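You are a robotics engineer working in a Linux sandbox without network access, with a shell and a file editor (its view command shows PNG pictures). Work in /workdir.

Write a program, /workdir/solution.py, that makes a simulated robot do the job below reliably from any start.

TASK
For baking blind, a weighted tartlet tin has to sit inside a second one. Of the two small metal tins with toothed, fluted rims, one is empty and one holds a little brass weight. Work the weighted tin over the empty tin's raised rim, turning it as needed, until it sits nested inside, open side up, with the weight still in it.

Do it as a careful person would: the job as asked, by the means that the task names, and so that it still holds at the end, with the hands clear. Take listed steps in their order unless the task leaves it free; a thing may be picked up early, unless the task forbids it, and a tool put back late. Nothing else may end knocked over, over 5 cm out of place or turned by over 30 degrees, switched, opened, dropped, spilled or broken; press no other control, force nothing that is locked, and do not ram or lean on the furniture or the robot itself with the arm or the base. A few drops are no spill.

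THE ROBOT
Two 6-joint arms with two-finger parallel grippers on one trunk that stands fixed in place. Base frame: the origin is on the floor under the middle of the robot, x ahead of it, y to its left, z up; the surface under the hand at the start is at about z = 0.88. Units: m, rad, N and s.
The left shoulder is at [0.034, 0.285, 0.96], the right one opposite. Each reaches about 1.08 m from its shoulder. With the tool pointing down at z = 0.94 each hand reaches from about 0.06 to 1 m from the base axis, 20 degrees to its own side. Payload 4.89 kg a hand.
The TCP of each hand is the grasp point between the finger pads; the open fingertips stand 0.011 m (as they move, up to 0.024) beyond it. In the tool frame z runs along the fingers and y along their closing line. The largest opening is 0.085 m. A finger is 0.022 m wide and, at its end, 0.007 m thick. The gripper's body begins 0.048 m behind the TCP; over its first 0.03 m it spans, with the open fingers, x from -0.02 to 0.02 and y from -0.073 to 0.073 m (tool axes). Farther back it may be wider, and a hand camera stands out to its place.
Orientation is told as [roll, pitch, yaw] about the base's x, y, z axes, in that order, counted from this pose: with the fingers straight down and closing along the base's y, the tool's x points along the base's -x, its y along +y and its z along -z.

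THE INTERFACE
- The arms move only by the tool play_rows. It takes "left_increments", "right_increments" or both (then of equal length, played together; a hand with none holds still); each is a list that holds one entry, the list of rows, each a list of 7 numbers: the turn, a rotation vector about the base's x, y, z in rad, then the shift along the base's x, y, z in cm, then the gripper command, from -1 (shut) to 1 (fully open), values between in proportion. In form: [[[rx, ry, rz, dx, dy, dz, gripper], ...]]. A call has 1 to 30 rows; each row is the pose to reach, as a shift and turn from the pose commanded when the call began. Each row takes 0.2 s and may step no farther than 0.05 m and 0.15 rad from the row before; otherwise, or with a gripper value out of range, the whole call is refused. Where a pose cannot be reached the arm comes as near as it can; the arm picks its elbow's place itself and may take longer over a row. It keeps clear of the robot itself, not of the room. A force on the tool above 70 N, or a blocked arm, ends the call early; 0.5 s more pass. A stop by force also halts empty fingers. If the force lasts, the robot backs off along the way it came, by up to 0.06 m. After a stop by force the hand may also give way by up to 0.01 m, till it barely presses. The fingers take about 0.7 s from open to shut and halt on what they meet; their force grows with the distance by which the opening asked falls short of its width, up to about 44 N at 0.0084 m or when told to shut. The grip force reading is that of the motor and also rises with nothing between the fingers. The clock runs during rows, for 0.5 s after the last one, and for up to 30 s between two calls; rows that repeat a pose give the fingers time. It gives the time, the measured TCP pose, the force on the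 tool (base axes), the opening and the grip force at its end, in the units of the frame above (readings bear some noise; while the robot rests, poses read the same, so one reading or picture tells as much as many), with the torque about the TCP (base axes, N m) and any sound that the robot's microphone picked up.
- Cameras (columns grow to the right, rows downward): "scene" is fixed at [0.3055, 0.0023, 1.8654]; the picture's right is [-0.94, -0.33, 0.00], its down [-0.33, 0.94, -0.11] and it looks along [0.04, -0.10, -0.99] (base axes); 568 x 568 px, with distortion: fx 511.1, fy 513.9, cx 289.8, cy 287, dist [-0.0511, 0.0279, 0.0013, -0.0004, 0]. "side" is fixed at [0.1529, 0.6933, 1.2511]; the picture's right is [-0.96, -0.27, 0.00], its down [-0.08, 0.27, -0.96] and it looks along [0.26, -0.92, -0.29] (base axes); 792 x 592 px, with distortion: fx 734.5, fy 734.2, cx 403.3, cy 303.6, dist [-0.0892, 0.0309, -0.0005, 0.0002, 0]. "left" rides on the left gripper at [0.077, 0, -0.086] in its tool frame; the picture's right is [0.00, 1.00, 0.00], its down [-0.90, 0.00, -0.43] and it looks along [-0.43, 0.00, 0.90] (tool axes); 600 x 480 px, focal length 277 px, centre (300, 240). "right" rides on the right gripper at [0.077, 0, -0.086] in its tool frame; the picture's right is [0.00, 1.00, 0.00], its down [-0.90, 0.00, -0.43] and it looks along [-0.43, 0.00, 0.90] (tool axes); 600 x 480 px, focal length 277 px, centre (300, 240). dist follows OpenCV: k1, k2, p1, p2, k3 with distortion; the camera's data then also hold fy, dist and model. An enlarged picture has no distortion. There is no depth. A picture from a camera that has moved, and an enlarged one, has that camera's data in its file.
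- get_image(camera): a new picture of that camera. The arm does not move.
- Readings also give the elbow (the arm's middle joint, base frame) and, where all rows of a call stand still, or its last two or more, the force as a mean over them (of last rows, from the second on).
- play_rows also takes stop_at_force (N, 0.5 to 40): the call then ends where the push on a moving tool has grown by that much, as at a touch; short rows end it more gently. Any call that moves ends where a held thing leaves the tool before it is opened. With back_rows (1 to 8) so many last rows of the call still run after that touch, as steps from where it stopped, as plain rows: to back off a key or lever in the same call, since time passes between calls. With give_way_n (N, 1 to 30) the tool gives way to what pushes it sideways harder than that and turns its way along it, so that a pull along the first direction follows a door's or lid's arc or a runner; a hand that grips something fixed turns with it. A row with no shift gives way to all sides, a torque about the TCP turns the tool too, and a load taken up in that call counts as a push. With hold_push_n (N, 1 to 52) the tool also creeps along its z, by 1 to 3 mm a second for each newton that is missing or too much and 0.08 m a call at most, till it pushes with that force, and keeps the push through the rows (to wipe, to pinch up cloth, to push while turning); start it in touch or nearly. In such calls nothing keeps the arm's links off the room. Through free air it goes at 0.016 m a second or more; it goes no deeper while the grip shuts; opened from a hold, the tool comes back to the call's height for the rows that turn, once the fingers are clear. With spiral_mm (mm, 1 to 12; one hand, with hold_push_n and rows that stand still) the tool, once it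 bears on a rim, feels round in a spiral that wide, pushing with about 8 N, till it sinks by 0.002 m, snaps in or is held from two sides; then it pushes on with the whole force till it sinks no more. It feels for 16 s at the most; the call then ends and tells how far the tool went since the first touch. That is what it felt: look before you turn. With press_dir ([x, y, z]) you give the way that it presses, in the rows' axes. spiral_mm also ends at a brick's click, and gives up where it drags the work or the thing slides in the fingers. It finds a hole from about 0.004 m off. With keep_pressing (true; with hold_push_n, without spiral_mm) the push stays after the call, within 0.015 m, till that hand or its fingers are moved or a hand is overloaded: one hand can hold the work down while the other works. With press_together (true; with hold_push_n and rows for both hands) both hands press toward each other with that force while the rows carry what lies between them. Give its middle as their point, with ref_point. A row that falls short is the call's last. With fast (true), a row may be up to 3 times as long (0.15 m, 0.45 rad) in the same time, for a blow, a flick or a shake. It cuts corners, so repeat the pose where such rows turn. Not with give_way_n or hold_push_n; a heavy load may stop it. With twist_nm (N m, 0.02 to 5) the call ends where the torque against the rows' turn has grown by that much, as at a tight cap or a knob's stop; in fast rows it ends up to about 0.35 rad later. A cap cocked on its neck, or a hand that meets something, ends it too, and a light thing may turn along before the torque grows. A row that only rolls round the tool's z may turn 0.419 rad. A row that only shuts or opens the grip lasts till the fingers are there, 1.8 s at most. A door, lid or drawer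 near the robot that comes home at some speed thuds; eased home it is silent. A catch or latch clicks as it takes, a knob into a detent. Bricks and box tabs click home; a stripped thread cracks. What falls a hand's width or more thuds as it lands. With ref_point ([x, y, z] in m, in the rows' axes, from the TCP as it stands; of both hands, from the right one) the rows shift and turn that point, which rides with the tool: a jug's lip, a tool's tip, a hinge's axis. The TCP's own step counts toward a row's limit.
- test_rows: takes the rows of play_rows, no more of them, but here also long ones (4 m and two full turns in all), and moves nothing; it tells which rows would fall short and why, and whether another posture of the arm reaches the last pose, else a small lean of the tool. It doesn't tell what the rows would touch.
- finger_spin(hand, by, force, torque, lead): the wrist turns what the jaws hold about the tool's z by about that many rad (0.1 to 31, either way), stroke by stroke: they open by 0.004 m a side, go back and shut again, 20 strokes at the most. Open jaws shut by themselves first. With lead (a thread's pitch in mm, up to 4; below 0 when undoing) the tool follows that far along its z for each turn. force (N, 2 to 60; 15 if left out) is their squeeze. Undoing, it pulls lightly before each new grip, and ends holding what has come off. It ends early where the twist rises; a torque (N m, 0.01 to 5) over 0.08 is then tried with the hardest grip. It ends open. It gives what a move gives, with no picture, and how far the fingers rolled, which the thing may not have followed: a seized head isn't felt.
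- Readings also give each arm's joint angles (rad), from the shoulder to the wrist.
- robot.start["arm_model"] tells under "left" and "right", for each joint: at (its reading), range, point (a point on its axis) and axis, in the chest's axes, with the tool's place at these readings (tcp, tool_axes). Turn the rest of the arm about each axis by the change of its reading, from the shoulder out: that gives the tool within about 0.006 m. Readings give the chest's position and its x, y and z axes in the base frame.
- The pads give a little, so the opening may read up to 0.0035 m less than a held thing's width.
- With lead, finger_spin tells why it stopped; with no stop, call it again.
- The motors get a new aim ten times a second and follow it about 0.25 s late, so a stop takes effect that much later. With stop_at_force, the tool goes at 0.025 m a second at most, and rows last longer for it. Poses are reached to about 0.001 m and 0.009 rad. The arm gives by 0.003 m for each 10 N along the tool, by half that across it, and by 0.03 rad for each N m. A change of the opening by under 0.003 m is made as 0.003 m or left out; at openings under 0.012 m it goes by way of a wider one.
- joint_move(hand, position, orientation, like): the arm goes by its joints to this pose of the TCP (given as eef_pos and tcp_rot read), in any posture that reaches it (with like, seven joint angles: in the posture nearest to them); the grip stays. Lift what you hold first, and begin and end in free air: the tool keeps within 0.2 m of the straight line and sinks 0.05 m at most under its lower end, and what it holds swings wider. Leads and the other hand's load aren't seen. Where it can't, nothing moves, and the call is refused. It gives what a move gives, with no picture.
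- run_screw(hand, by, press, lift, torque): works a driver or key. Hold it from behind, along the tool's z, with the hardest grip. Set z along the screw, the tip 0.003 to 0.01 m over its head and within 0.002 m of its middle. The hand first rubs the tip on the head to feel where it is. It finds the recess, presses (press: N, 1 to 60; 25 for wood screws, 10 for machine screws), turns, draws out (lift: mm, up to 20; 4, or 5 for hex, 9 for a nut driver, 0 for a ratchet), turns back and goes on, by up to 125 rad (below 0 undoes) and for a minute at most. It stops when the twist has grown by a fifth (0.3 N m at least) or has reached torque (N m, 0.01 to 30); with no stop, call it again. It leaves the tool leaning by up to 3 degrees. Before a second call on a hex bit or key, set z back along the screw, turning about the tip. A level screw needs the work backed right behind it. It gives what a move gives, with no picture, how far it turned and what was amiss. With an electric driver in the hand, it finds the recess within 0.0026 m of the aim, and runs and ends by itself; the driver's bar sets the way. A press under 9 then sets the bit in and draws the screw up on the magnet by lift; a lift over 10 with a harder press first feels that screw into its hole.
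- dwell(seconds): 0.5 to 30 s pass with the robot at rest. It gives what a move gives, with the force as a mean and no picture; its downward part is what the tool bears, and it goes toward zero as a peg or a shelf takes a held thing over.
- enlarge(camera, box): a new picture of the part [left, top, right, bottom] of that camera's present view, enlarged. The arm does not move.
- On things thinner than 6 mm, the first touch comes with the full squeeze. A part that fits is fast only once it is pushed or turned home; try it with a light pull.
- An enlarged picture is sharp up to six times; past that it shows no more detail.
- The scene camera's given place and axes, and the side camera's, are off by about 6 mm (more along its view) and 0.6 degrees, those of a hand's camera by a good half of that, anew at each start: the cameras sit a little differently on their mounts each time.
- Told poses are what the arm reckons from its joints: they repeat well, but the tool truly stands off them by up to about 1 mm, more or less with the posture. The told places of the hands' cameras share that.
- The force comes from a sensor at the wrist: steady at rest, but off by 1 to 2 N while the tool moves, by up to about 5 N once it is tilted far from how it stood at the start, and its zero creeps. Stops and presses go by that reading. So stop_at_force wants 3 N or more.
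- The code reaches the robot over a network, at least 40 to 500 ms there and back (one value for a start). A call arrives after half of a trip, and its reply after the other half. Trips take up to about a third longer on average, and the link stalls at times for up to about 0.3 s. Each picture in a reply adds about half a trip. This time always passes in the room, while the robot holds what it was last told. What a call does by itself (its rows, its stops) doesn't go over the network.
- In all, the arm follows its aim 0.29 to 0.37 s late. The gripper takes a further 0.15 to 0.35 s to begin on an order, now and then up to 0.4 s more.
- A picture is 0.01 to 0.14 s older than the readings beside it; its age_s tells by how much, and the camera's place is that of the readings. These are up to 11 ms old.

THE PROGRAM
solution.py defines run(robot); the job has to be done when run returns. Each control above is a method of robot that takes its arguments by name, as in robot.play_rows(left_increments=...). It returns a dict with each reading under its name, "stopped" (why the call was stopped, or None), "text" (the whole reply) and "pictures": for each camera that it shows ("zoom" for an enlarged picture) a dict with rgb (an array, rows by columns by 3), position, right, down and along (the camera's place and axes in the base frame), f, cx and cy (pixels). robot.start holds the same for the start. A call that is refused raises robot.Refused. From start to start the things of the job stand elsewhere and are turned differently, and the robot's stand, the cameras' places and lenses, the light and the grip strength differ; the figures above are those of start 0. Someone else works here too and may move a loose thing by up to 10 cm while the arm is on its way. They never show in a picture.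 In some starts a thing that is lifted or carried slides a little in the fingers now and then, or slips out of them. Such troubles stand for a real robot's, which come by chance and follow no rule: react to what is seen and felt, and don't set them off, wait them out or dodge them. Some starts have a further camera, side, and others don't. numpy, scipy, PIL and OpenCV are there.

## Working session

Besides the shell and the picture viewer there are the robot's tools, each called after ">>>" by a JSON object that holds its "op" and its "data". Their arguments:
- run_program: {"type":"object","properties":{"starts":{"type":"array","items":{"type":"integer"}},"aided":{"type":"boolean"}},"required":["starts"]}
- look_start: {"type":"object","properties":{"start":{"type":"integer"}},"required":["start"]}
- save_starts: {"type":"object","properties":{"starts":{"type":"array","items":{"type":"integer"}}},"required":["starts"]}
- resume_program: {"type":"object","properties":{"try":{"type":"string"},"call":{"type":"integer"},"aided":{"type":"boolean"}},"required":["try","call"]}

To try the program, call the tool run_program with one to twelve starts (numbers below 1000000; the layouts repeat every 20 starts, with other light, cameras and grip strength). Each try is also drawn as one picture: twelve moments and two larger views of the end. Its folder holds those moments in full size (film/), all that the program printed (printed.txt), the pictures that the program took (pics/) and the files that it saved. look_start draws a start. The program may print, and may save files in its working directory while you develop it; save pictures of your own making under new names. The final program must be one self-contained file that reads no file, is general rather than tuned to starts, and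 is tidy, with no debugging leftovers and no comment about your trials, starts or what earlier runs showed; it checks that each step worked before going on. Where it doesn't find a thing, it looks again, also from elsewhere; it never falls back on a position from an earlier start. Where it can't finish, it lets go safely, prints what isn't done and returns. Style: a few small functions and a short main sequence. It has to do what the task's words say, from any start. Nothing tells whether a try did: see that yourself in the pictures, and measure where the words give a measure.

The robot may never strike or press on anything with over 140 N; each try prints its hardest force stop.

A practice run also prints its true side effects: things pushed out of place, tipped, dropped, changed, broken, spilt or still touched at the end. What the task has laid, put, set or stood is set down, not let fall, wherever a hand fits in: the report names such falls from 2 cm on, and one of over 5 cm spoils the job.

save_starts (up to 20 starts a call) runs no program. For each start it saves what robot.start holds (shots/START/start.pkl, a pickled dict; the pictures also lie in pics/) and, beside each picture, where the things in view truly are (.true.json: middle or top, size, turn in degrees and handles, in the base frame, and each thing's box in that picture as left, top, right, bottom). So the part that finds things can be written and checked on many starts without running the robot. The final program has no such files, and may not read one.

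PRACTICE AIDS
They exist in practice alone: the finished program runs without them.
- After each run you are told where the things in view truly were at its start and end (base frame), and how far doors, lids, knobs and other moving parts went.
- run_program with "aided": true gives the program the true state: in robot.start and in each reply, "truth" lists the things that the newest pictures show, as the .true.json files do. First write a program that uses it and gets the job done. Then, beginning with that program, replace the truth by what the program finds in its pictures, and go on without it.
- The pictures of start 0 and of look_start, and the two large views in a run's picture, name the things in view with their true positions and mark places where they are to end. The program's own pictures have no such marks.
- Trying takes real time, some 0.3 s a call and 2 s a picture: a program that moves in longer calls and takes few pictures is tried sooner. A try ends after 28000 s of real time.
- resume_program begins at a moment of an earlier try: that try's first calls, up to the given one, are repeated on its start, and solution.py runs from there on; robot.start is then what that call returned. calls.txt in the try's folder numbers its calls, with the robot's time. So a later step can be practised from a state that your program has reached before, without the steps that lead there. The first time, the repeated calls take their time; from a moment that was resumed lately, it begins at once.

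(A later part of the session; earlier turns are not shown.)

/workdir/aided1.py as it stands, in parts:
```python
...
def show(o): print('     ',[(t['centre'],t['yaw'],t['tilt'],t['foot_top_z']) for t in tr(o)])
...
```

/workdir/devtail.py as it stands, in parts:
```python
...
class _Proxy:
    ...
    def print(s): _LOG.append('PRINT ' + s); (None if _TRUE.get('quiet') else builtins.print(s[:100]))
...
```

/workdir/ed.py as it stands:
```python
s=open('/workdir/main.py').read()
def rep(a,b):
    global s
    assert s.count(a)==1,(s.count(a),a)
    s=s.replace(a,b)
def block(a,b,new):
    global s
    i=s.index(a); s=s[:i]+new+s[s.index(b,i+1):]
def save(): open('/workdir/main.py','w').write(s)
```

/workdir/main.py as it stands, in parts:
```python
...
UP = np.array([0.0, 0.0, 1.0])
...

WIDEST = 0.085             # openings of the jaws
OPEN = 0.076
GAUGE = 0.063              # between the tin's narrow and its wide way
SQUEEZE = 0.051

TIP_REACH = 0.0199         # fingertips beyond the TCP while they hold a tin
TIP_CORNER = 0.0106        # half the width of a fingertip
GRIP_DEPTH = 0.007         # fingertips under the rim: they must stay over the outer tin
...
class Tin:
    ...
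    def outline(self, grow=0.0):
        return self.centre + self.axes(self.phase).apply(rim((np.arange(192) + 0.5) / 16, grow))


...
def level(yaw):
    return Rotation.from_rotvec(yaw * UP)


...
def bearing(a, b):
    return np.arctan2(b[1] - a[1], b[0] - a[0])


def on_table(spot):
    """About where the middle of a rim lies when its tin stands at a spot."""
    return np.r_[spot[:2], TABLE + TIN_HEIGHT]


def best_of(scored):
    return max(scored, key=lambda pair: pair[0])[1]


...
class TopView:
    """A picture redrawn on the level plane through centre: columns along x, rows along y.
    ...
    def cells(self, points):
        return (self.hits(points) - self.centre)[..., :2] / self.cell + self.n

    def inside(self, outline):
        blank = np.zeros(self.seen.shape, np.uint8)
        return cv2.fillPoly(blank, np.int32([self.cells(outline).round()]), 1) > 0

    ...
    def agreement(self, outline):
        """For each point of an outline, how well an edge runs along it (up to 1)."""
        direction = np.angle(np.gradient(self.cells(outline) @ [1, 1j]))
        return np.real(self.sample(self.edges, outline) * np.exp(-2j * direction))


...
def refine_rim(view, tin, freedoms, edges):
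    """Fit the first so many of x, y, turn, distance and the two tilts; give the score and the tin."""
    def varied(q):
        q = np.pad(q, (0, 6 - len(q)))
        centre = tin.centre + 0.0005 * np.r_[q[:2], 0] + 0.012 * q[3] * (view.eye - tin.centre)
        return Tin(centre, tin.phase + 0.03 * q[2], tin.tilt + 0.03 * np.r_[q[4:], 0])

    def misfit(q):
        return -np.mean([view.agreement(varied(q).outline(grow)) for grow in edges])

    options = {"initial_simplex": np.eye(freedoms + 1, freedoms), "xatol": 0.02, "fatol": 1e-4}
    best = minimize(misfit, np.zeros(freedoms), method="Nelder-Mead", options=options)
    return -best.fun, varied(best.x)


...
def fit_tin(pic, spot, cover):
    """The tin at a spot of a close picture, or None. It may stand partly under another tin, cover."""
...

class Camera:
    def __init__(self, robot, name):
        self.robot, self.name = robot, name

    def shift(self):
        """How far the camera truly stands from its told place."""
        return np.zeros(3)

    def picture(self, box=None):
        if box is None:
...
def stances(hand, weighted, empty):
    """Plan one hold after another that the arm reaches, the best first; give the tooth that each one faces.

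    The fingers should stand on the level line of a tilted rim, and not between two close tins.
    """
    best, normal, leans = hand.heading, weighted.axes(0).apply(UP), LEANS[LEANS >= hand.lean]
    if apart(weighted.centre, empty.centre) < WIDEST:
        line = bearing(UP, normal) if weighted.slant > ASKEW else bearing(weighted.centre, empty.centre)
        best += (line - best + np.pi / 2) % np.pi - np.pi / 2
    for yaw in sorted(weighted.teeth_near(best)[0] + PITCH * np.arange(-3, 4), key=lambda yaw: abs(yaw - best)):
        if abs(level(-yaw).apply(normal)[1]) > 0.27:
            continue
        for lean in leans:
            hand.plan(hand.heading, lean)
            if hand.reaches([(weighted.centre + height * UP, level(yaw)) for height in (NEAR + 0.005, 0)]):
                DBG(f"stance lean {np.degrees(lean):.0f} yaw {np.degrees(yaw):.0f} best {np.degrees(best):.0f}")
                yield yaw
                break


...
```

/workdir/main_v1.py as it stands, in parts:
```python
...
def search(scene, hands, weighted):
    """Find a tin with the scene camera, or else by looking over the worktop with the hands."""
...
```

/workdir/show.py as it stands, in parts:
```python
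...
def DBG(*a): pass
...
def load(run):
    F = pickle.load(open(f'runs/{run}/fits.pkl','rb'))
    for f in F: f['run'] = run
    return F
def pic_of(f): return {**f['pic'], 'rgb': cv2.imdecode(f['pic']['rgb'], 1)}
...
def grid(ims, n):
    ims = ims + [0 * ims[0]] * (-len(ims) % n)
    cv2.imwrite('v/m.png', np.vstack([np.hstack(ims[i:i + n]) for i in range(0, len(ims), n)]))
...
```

View /workdir/v/m.png

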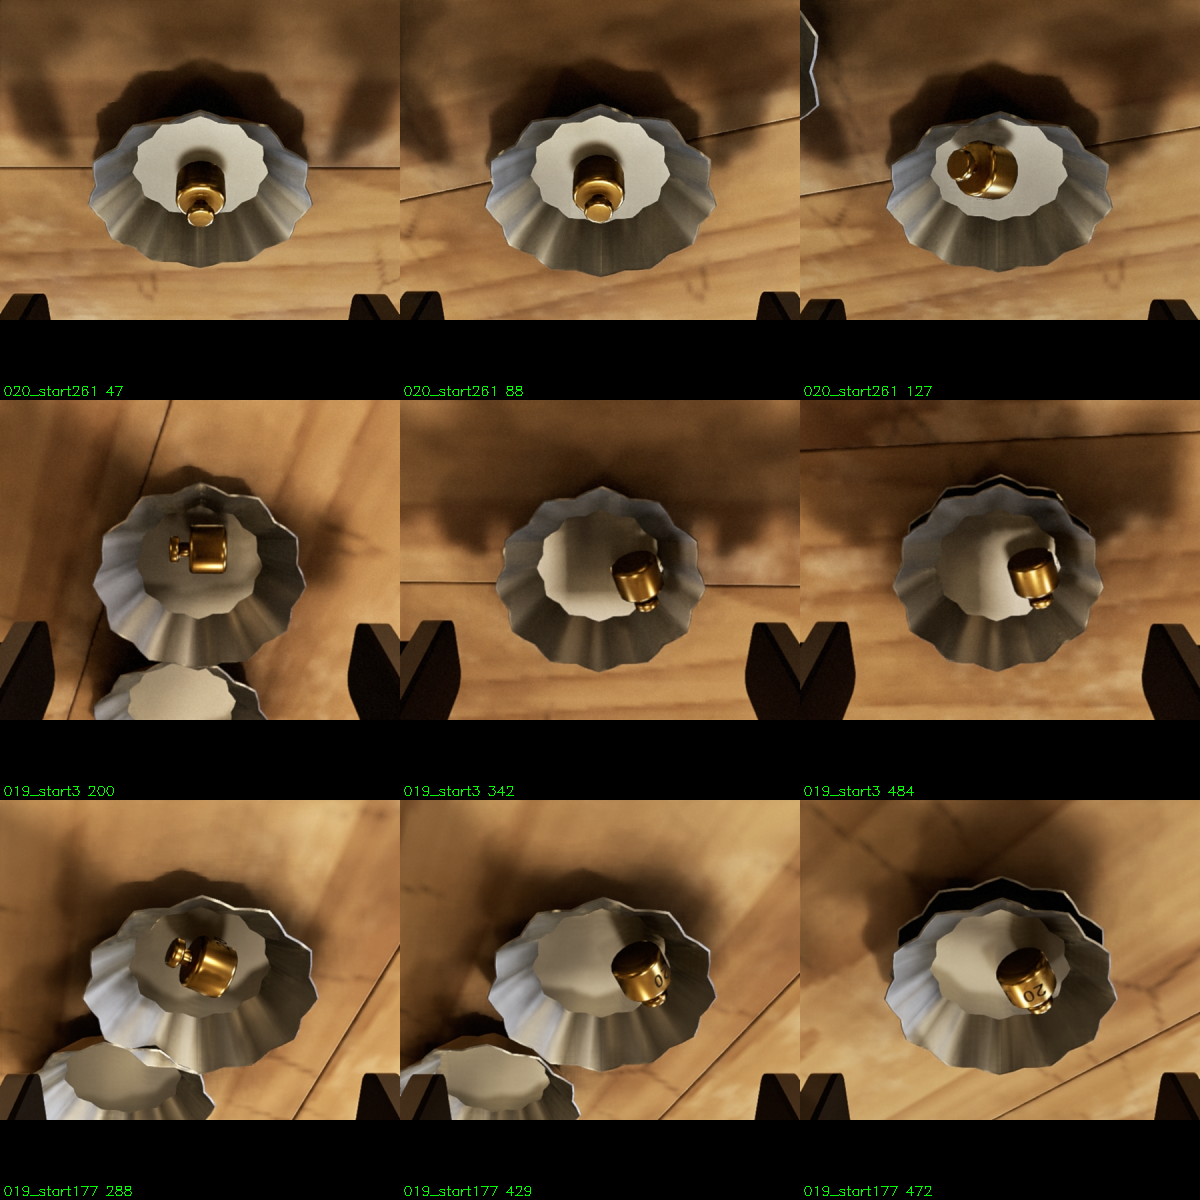

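```bash
cd /workdir && cp main.py main_v5.py && cat > wt.py <<'EOF'
from show import *
FLOOR = 0.012
WEIGHT_RADIUS = 0.0074
WEIGHT_PARTS = ((WEIGHT_RADIUS, -0.0057, 0.0057), (0.0038, 0.0057, 0.0123))
def hull_mask(view, points):
    blank = np.zeros(view.seen.shape, np.uint8)
    return cv2.fillConvexPoly(blank, cv2.convexHull(np.int32(view.cells(points).round())), 1) > 0
def weight_shape(view, centre, axes):
    ring = level(np.arange(24)[:, None] * np.pi / 12).apply([1, 0, 0])
    parts = [np.vstack([radius * ring + end * UP for end in ends]) for radius, *ends in WEIGHT_PARTS]
    return np.any([hull_mask(view, centre + axes.apply(part)) for part in parts], 0)
def brass(view, tin):
    bowl = view.inside(tin.outline(-0.001)) & view.seen
    return bowl, bowl & (view.warmth > np.median(view.warmth[bowl]) + 0.45)
def fit_weight(pics, tin):
    views = [TopView(pic, tin.centre, 0.04, 0.0003) for pic in pics]
    masks = [brass(view, tin) for view in views]
    out = []
    for tip, yaw in [(0, 0)] + [(np.pi / 2, yaw) for yaw in np.arange(36) * np.pi / 18]:
        axes = Rotation.from_euler("yz", [tip, yaw])
        centre = tin.centre + ((WEIGHT_RADIUS if tip else 0.0057) - FLOOR) * UP
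        for _ in range(3):
            shapes = [weight_shape(view, centre, axes) & bowl for view, (bowl, _) in zip(views, masks)]
            centre = centre + np.mean([v.points[m].mean(0) - v.points[s].mean(0) for v, (_, m), s in zip(views, masks, shapes)], 0)
        out.append((np.mean([(m & s).sum() / (m | s).sum() for (_, m), s in zip(masks, shapes)]), tip, yaw, centre, shapes))
    return out, masks
def calib_set(run):
    import re
    F = [f for f in load(run) if f['pic']['position'][2] < 1.2][1:5]
    l = [l for l in open(f'runs/{run}/log.txt') if 'calib' in l][0]
    me, c = [np.array(x.split(), float) / 1000 for x in re.findall(r'\[(.*?)\]', l)[:2]]
    ph = np.radians(float(re.search(r'ph(\S+)', l).group(1)))
    pics = []
    for f in F:
        p = pic_of(f)
        cam = np.array([p['right'], p['down'], p['along']]).T
        nom = np.array([[0, 1, 0], [0.903, 0, 0.43], [0.43, 0, -0.903]]).T
        pics.append({**p, 'position': p['position'] + cam @ nom.T @ me})
    return pics, Tin(c, ph, np.zeros(3))
if __name__ == '__main__':
    import glob, os
    ims = []
    def tile(m, s): return cv2.resize(np.dstack([m[0] * 60, m[1] * 255, s * 255]).astype(np.uint8)[50:-50, 50:-50], (150, 150))
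    for run in sorted(os.path.basename(r) for r in glob.glob('runs/018*') + glob.glob('runs/020*')):
        out, masks = fit_weight(*calib_set(run))
        print(run[9:], f"{out[0][0]:.2f}/{max(o[0] for o in out[1:]):.2f}", end='  ')
        ims.append(tile(masks[0], out[0][4][0]))
    for run, ns in (('020_start261', [119, 127]), ('019_start3', [200, 342, 484]), ('019_start177', [288, 429, 472])):
        for f in [f for f in load(run) if f['n'] in ns]:
            pic = pic_of(f); tin = fit_tin(pic, f['spot'], None)
            out, masks = fit_weight([pic], tin); b = max(out[1:], key=lambda o: o[0])
            print('\n', run, f['n'], f"{out[0][0]:.2f}/{b[0]:.2f}", np.degrees(b[2]).round(), (1000 * b[3]).round(1), end='')
            ims.append(tile(masks[0], b[4][0]))
    grid(ims, 8)
EOF
python3 wt.py
```

```text
22 0.61/0.52  221 0.75/0.67  23 0.60/0.51  237 0.73/0.65  24 0.62/0.52  241 0.71/0.64  257 0.73/0.64  27 0.64/0.55  28 0.56/0.51  29 0.62/0.53  30 0.61/0.52  31 0.62/0.54  261 0.74/0.67  277 0.72/0.64  281 0.77/0.69  297 0.71/0.64  301 0.80/0.71  32 0.63/0.54  33 0.53/0.49  34 0.62/0.53  35 0.61/0.51  36 0.59/0.52  38 0.61/0.52  39 0.64/0.54  
 020_start261 119 0.63/0.75 270.0 [920.6 -12.9 892.2]
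 020_start261 127 0.61/0.75 280.0 [920.6 -12.4 891.9]
 019_start3 200 0.59/0.71 200.0 [425.3 112.9 891.8]
 019_start3 342 0.63/0.60 20.0 [391.3 162.2 891. ]
 019_start3 484 0.59/0.55 10.0 [439.4  48.8 901.7]
 019_start177 288 0.67/0.74 350.0 [905.1 -71.2 891. ]
 019_start177 429 0.58/0.59 180.0 [909.6 -63.3 890.8]
 019_start177 472 0.57/0.57 20.0 [ 944.7 -126.   901.8]
```

View /workdir/v/m.png

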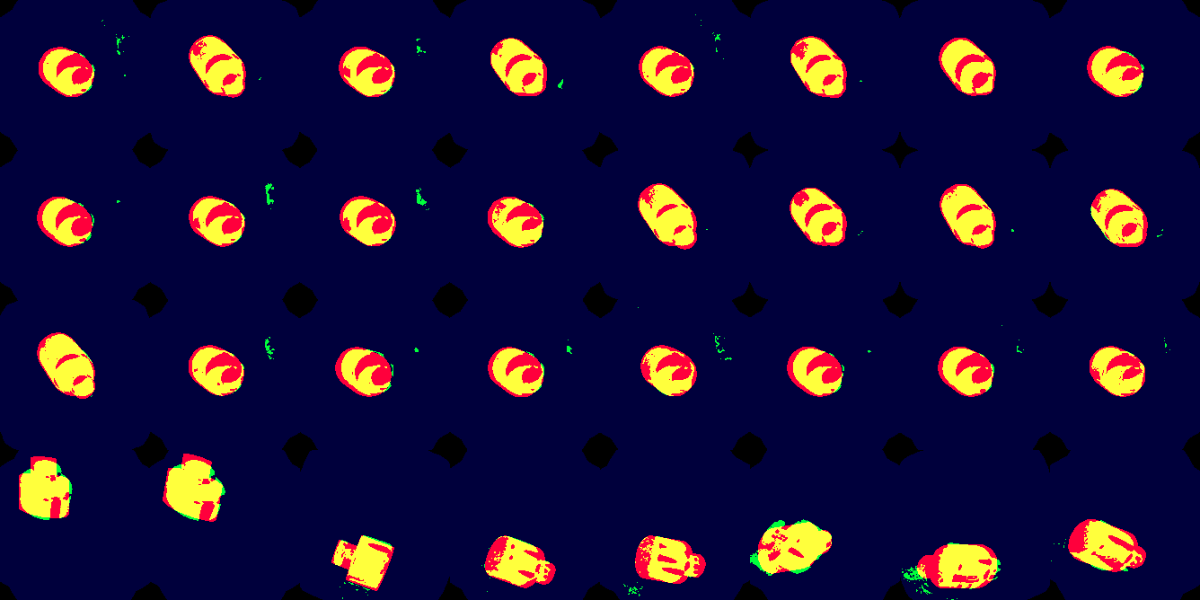

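```bash
cd /workdir && cat > wt2.py <<'EOF'
from wt import *
from scipy.spatial import ConvexHull
import time
PARTS = [(0.007, -0.0055, 0.0055), (0.0036, 0.0095, 0.012)]
RING = level(np.arange(36)[:, None] * np.pi / 18).apply([1, 0, 0])
def edges_score(view, centre, axes, parts=PARTS):
    sight = axes.inv().apply(view.eye - centre)
    out = []
    for radius, low, high in parts:
        arc = level(np.arctan2(sight[1], sight[0]) + np.linspace(-np.pi / 2, np.pi / 2, 12)[:, None]).apply([radius, 0, 0])
        near, far = (high, low) if sight[2] > 0 else (low, high)
        ring = np.vstack([arc + far * UP, -arc + near * UP])
        sides = [np.linspace(e + low * UP, e + high * UP, int(1000 * (high - low))) for e in arc[[0, -1]]]
        out += [view.agreement(centre + axes.apply(line)) for line in [arc + far * UP, -arc + near * UP, arc + near * UP, *sides]]
    return np.hstack(out).mean()
def close(m):
    m = cv2.morphologyEx(np.uint8(m), cv2.MORPH_OPEN, np.ones((3, 3)))
    return cv2.morphologyEx(m, cv2.MORPH_CLOSE, cv2.getStructuringElement(cv2.MORPH_ELLIPSE, (17, 17))) > 0
def fit2(pics, tin):
    out = []
    views = [TopView(pic, tin.centre - 0.004 * UP, 0.04, 0.0003) for pic in pics]
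    spot = np.median(np.vstack([v.points[brass(v, tin)[1]] for v in views]), 0)
    for tip, yaw in [(0, 0)] + [(np.pi / 2, yaw) for yaw in np.arange(18) * np.pi / 9]:
        def pose(q):
            return np.r_[spot[:2] + 0.001 * q[:2], tin.centre[2] - FLOOR + (0.0075 if tip else 0.0057)], Rotation.from_euler("yz", [tip, yaw + 0.1 * q[2]])
        def misfit(q): return -np.mean([edges_score(v, *pose(q)) for v in views])
        q0 = min((np.array([x, y, 0.]) for x in range(-3, 4) for y in range(-3, 4)), key=misfit)
        r = minimize(misfit, q0, method='Nelder-Mead', options=dict(initial_simplex=q0 + 0.5 * np.eye(4, 3), xatol=0.1, fatol=0.01))
        out.append((-r.fun, tip, yaw + 0.1 * r.x[2], pose(r.x)[0], r.x))
    return out
if __name__ == '__main__':
    import glob, os
    for run in sorted(os.path.basename(r) for r in glob.glob('runs/018*'))[::2]:
        t0 = time.time(); out = fit2(*calib_set(run))
        print(run[9:], f"{out[0][0]:.2f}/{max(o[0] for o in out[1:]):.2f}", out[0][4][:2].round(1), f'{time.time()-t0:.0f}s', end='  ')
    for run, ns in (('020_start261', [119, 127]), ('019_start3', [200, 342, 484]), ('019_start177', [288, 429, 472])):
        for f in [f for f in load(run) if f['n'] in ns]:
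            pic = pic_of(f); tin = fit_tin(pic, f['spot'], None)
            out = fit2([pic], tin); b = max(out[1:], key=lambda o: o[0])
            print('\n', run, f['n'], f"{out[0][0]:.2f}/{b[0]:.2f}", np.degrees(b[2]).round(), (1000 * b[3]).round(1), b[4][:2].round(1), end='')
EOF
python3 wt2.py; echo; echo closing; python3 - <<'EOF'
import sys; sys.path.insert(0,'/workdir')
import os; os.chdir('/workdir')
s=open('wt.py').read()
s=s.replace("return bowl, bowl & (view.warmth > np.median(view.warmth[bowl]) + 0.45)","""m = np.uint8(bowl & (view.warmth > np.median(view.warmth[bowl]) + 0.4))
    m = cv2.morphologyEx(cv2.medianBlur(m, 5), cv2.MORPH_CLOSE, cv2.getStructuringElement(cv2.MORPH_ELLIPSE, (21, 21))) > 0
    return bowl, m & bowl""").replace("WEIGHT_RADIUS = 0.0074","WEIGHT_RADIUS = 0.007").replace("-0.0057, 0.0057), (0.0038, 0.0057, 0.0123)","-0.0052, 0.0052), (0.0035, 0.0052, 0.0115)")
exec(s)
EOF
```

```text
22 0.74/0.35 [2.3 0.5] 8s  23 0.76/0.35 [ 1.7 -0.4] 10s  24 0.74/0.35 [1.2 0.1] 8s  257 0.70/0.36 [0.7 0.2] 9s  28 0.72/0.36 [2.  0.3] 7s  30 0.74/0.35 [ 1.8 -0.6] 7s  
 020_start261 119 0.36/0.36 262.0 [921.7 -11.6 892.3] [1.6 3. ]
 020_start261 127 0.28/0.35 39.0 [919.8 -11.9 892. ] [-0.8  1.9]
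 019_start3 200 0.35/0.65 200.0 [425.  112.5 891.9] [1.2 0.7]
 019_start3 342 0.49/0.56 19.0 [390.8 162.  891.1] [-1.5 -1.3]
 019_start3 484 0.51/0.57 14.0 [439.2  48.4 901.8] [-1.6 -0.7]
 019_start177 288 0.39/0.53 209.0 [909.5 -72.  891.1] [ 2.9 -0.4]
 019_start177 429 0.46/0.56 6.0 [908.2 -63.5 890.9] [-0.8 -0.2]
 019_start177 472 0.36/0.62 32.0 [ 943.8 -126.2  901.9] [-1.4 -1.2]
closing
22 0.88/0.75  221 0.91/0.80  23 0.86/0.77  237 0.91/0.80  24 0.92/0.77  241 0.88/0.78  257 0.87/0.78  27 0.95/0.78  28 0.87/0.72  29 0.87/0.78  30 0.76/0.73  31 0.94/0.77  261 0.90/0.80  277 0.87/0.78  281 0.92/0.81  297 0.82/0.77  301 0.94/0.81  32 0.89/0.78  33 0.88/0.74  34 0.94/0.78  35 0.82/0.76  36 0.88/0.73  38 0.92/0.78  39 0.86/0.77  
 020_start261 119 0.74/0.86 270.0 [921.2 -12.5 891.8]
 020_start261 127 0.70/0.85 280.0 [921.5 -11.7 891.5]
 019_start3 200 0.73/0.90 200.0 [425.  112.2 891.4]
 019_start3 342 0.81/0.80 20.0 [391.9 162.4 890.6]
 019_start3 484 0.81/0.83 20.0 [439.4  48.6 901.3]
 019_start177 288 0.72/0.77 160.0 [906.7 -71.8 890.6]
 019_start177 429 0.58/0.63 160.0 [908.1 -61.5 890.4]
 019_start177 472 0.76/0.80 30.0 [ 944.3 -125.7  901.4]
```

```bash
cd /workdir && cat > e5.py <<'EOF'
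from ed import *
rep('''
WIDEST = 0.085 ''','''
WEIGHT_PARTS = ((0.007, -0.0055, 0.0055), (0.0036, 0.0095, 0.012))     # body and knob: radius and ends
STANDING_DEPTH = 0.0063    # of the middle of the weight's body under its tin's rim
LYING_DEPTH = 0.0045

WIDEST = 0.085 ''')
rep('''SQUEEZE = 0.051
''','''SQUEEZE = 0.051
ASTRIDE = 0.020            # round the weight
PINCH = 0.013
''')
rep('''TIP_CORNER = ''','''TIP_PINCHING = 0.0243      # and while they hold the weight
TIP_CORNER = ''')
rep('''def on_table(spot):''','''def line_near(line, heading):
    """Of the two directions of a line, the one nearer to a heading."""
    return heading + (line - heading + np.pi / 2) % np.pi - np.pi / 2


def on_table(spot):''')
rep('''        best += (line - best + np.pi / 2) % np.pi - np.pi / 2
''','''        best = line_near(line, hand.heading)
''')
rep('''class Camera:
''','''def weight_lines(sight):
    """The edges that a weight standing about the origin shows from a direction."""
    turns = bearing(UP, sight) + np.linspace(-np.pi / 2, np.pi / 2, 12)[:, None]
    for radius, low, high in WEIGHT_PARTS:
        far, near = np.outer((low, high) if sight[2] > 0 else (high, low), UP)
        arc, side = level(turns).apply([radius, 0, 0]), np.linspace(far, near, int(1000 * (high - low)))
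        yield from (far + arc, near + arc, near - arc, side + arc[0], side + arc[-1])


def fit_weight(pic, tin, span=45):
    """The middle of the weight's body in a tin, and the direction in which its knob points."""
    view = TopView(pic, tin.centre - LYING_DEPTH * UP, 0.06, 0.0003)
    windows = sliding_window_view(view.edges, (2 * span + 1,) * 2)

    def match(depth, axes):
        centre, score = tin.centre - depth * UP, 0
        for line in weight_lines(axes.inv().apply(view.eye - centre)):
            cells = view.cells(centre + axes.apply(line))
            x, y = cells.round().astype(int).T - span
            score += np.tensordot(np.exp(-2j * np.angle(np.gradient(cells @ [1, 1j]))), windows[y, x], 1).real
        _, peak, _, shift = cv2.minMaxLoc(score)
        return peak, (centre + np.r_[np.subtract(shift, span), 0] * view.cell, axes.apply(UP))

    lying = [match(LYING_DEPTH, Rotation.from_euler("yz", [90, yaw], degrees=True)) for yaw in range(0, 360, 5)]
    DBG(f"weight {match(STANDING_DEPTH, level(0.0))[0]:.0f}/{max(l[0] for l in lying):.0f} az{np.degrees(bearing(UP, best_of(lying)[1])):.0f} {(1000 * (best_of(lying)[0] - tin.centre))[:2].round(1)}", None, pic, tin.centre)
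    return best_of([match(STANDING_DEPTH, level(0.0)), *lying])


class Camera:
''')
save()
EOF
python3 e5.py && cat > wt3.py <<'EOF'
import show,re,glob,os
from show import *
from multiprocessing import Pool
L=[]
show.DBG=lambda s,*a: L.append(s)
def job(f):
    c=np.array(re.search(r'\[(.*?)\]',f['line']).group(1).split(),float)/1000
    L.clear(); fit_weight(pic_of(f),Tin(c,0,np.zeros(3)))
    e=f['pic']['position']-c
    return f['run'],f['n'],round(np.degrees(np.arctan2(e[2],np.hypot(*e[:2])))),L[0]
def good(f): return f['pic']['position'][2]<1.2 and re.search(r' s0\.[7-9].* b0\.(0[3-9]|[12]).* cov0',f['line'])
if __name__=='__main__':
    J=[f for r in glob.glob('runs/018*')+glob.glob('runs/020*') for f in load(os.path.basename(r)) if good(f) and f['n']<100]
    R=Pool(3).map(job,J)
    A=np.array([(r[2],*map(float,re.search(r'(\d+)/(\d+)',r[3]).groups())) for r in R])
    for lo in range(20,80,10):
        S=A[(A[:,0]>=lo)&(A[:,0]<lo+10)]
        if len(S): print(lo,len(S),'up min/med',S[:,1].min(),np.median(S[:,1]),'margin min/med',(S[:,1]-S[:,2]).min(),np.median(S[:,1]-S[:,2]))
    J=[f for run,lo,hi in (('020_start261',110,999),('019_start3',180,999),('019_start177',265,490)) for f in load(run) if good(f) and lo<f['n']<hi and re.search(r'tt[012]$|\]$',f['line'])]
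    for r in Pool(3).map(job,J): print(r[0][9:],*r[1:3],r[3][7:],end=' | ')
EOF
python3 wt3.py
```

```text
20 6 up min/med 64.0 67.0 margin min/med 5.0 11.5
30 9 up min/med 63.0 68.0 margin min/med 9.0 12.0
40 43 up min/med 63.0 68.0 margin min/med 0.0 10.0
50 100 up min/med 61.0 72.0 margin min/med 1.0 15.0
60 68 up min/med 61.0 75.0 margin min/med 12.0 31.0
261 119 53 40/40 az-85 [-7.5 -8.4] | 261 127 43 38/37 az-85 [-6.3 -6.9] | 261 137 30 26/47 az-25 [-11.7  -9.6] | 261 140 30 30/46 az40 [ -6.3 -12.9] | 261 149 42 29/36 az55 [-6.  -8.7] | 3 192 64 40/61 az-165 [-0.6 10.8] | 3 200 60 30/58 az-160 [-1.2 10.5] | 3 209 60 44/59 az-160 [-0.9 11.1] | 3 218 53 34/54 az-160 [-0.9 10.5] | 3 221 52 35/50 az-60 [-11.1  -2.4] | 3 230 60 45/52 az-65 [-8.7 -1.8] | 3 255 64 39/47 az-65 [-10.2  -1.8] | 3 259 61 51/54 az-65 [-9.  -1.8] | 3 271 52 37/48 az-65 [-9.  -1.5] | 3 334 64 42/63 az20 [-2.4 12.3] | 3 342 60 49/56 az20 [-2.1 12.6] | 3 352 52 35/57 az15 [-0.6  8.4] | 3 355 52 36/54 az15 [-0.3  9.6] | 3 364 60 48/55 az15 [-0.6  9.3] | 3 389 64 50/64 az15 [-0.6  9.3] | 3 393 60 48/60 az15 [-0.3  9.9] | 3 402 52 32/54 az15 [-0.6  9.6] | 3 405 52 37/57 az15 [-0.9  9.6] | 3 425 61 51/60 az15 [-1.2  9.6] | 3 429 61 50/57 az15 [-1.5  9.9] | 3 438 52 34/53 az10 [-1.5 11.4] | 3 441 52 34/56 az10 [-1.8 11.4] | 3 446 51 40/54 az15 [-1.8 11.1] | 3 455 59 49/51 az-160 [-2.4 11.4] | 3 480 64 52/64 az15 [-2.4 11.4] | 3 484 60 50/52 az10 [-1.8 11.7] | 3 493 52 38/55 az15 [-2.7 11.4] | 3 496 52 36/54 az15 [-2.4 12. ] | 177 276 54 46/69 az-150 [-5.4  6. ] | 177 288 48 39/60 az-150 [-5.1  5.7] | 177 297 38 29/60 az-150 [-5.1  5.7] | 177 300 38 34/58 az-85 [-7.2 -2.1] | 177 311 48 37/53 az-85 [-7.5 -2.1] | 177 327 51 39/57 az-85 [-7.2 -1.8] | 177 331 48 35/64 az-90 [-6.3 -2.7] | 177 340 48 39/64 az-85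 [-7.5 -2.4] | 177 349 38 30/62 az-90 [-7.2 -3. ] | 177 352 37 40/57 az-25 [-1.2 -7.5] | 177 408 53 46/53 az5 [-2.4 13.5] | 177 416 48 26/63 az5 [-2.4 12.9] | 177 429 48 37/59 az5 [-2.1 12.9] | 177 438 38 36/63 az5 [-1.8 13.2] | 177 441 38 37/56 az25 [-5.4  6.9] | 177 452 47 38/67 az30 [-4.8  7.2] | 177 468 51 39/57 az25 [-5.4  6.9] | 177 472 48 38/64 az30 [-5.1  6.9] | 177 484 43 41/55 az35 [-7.8 11.1] | 
```

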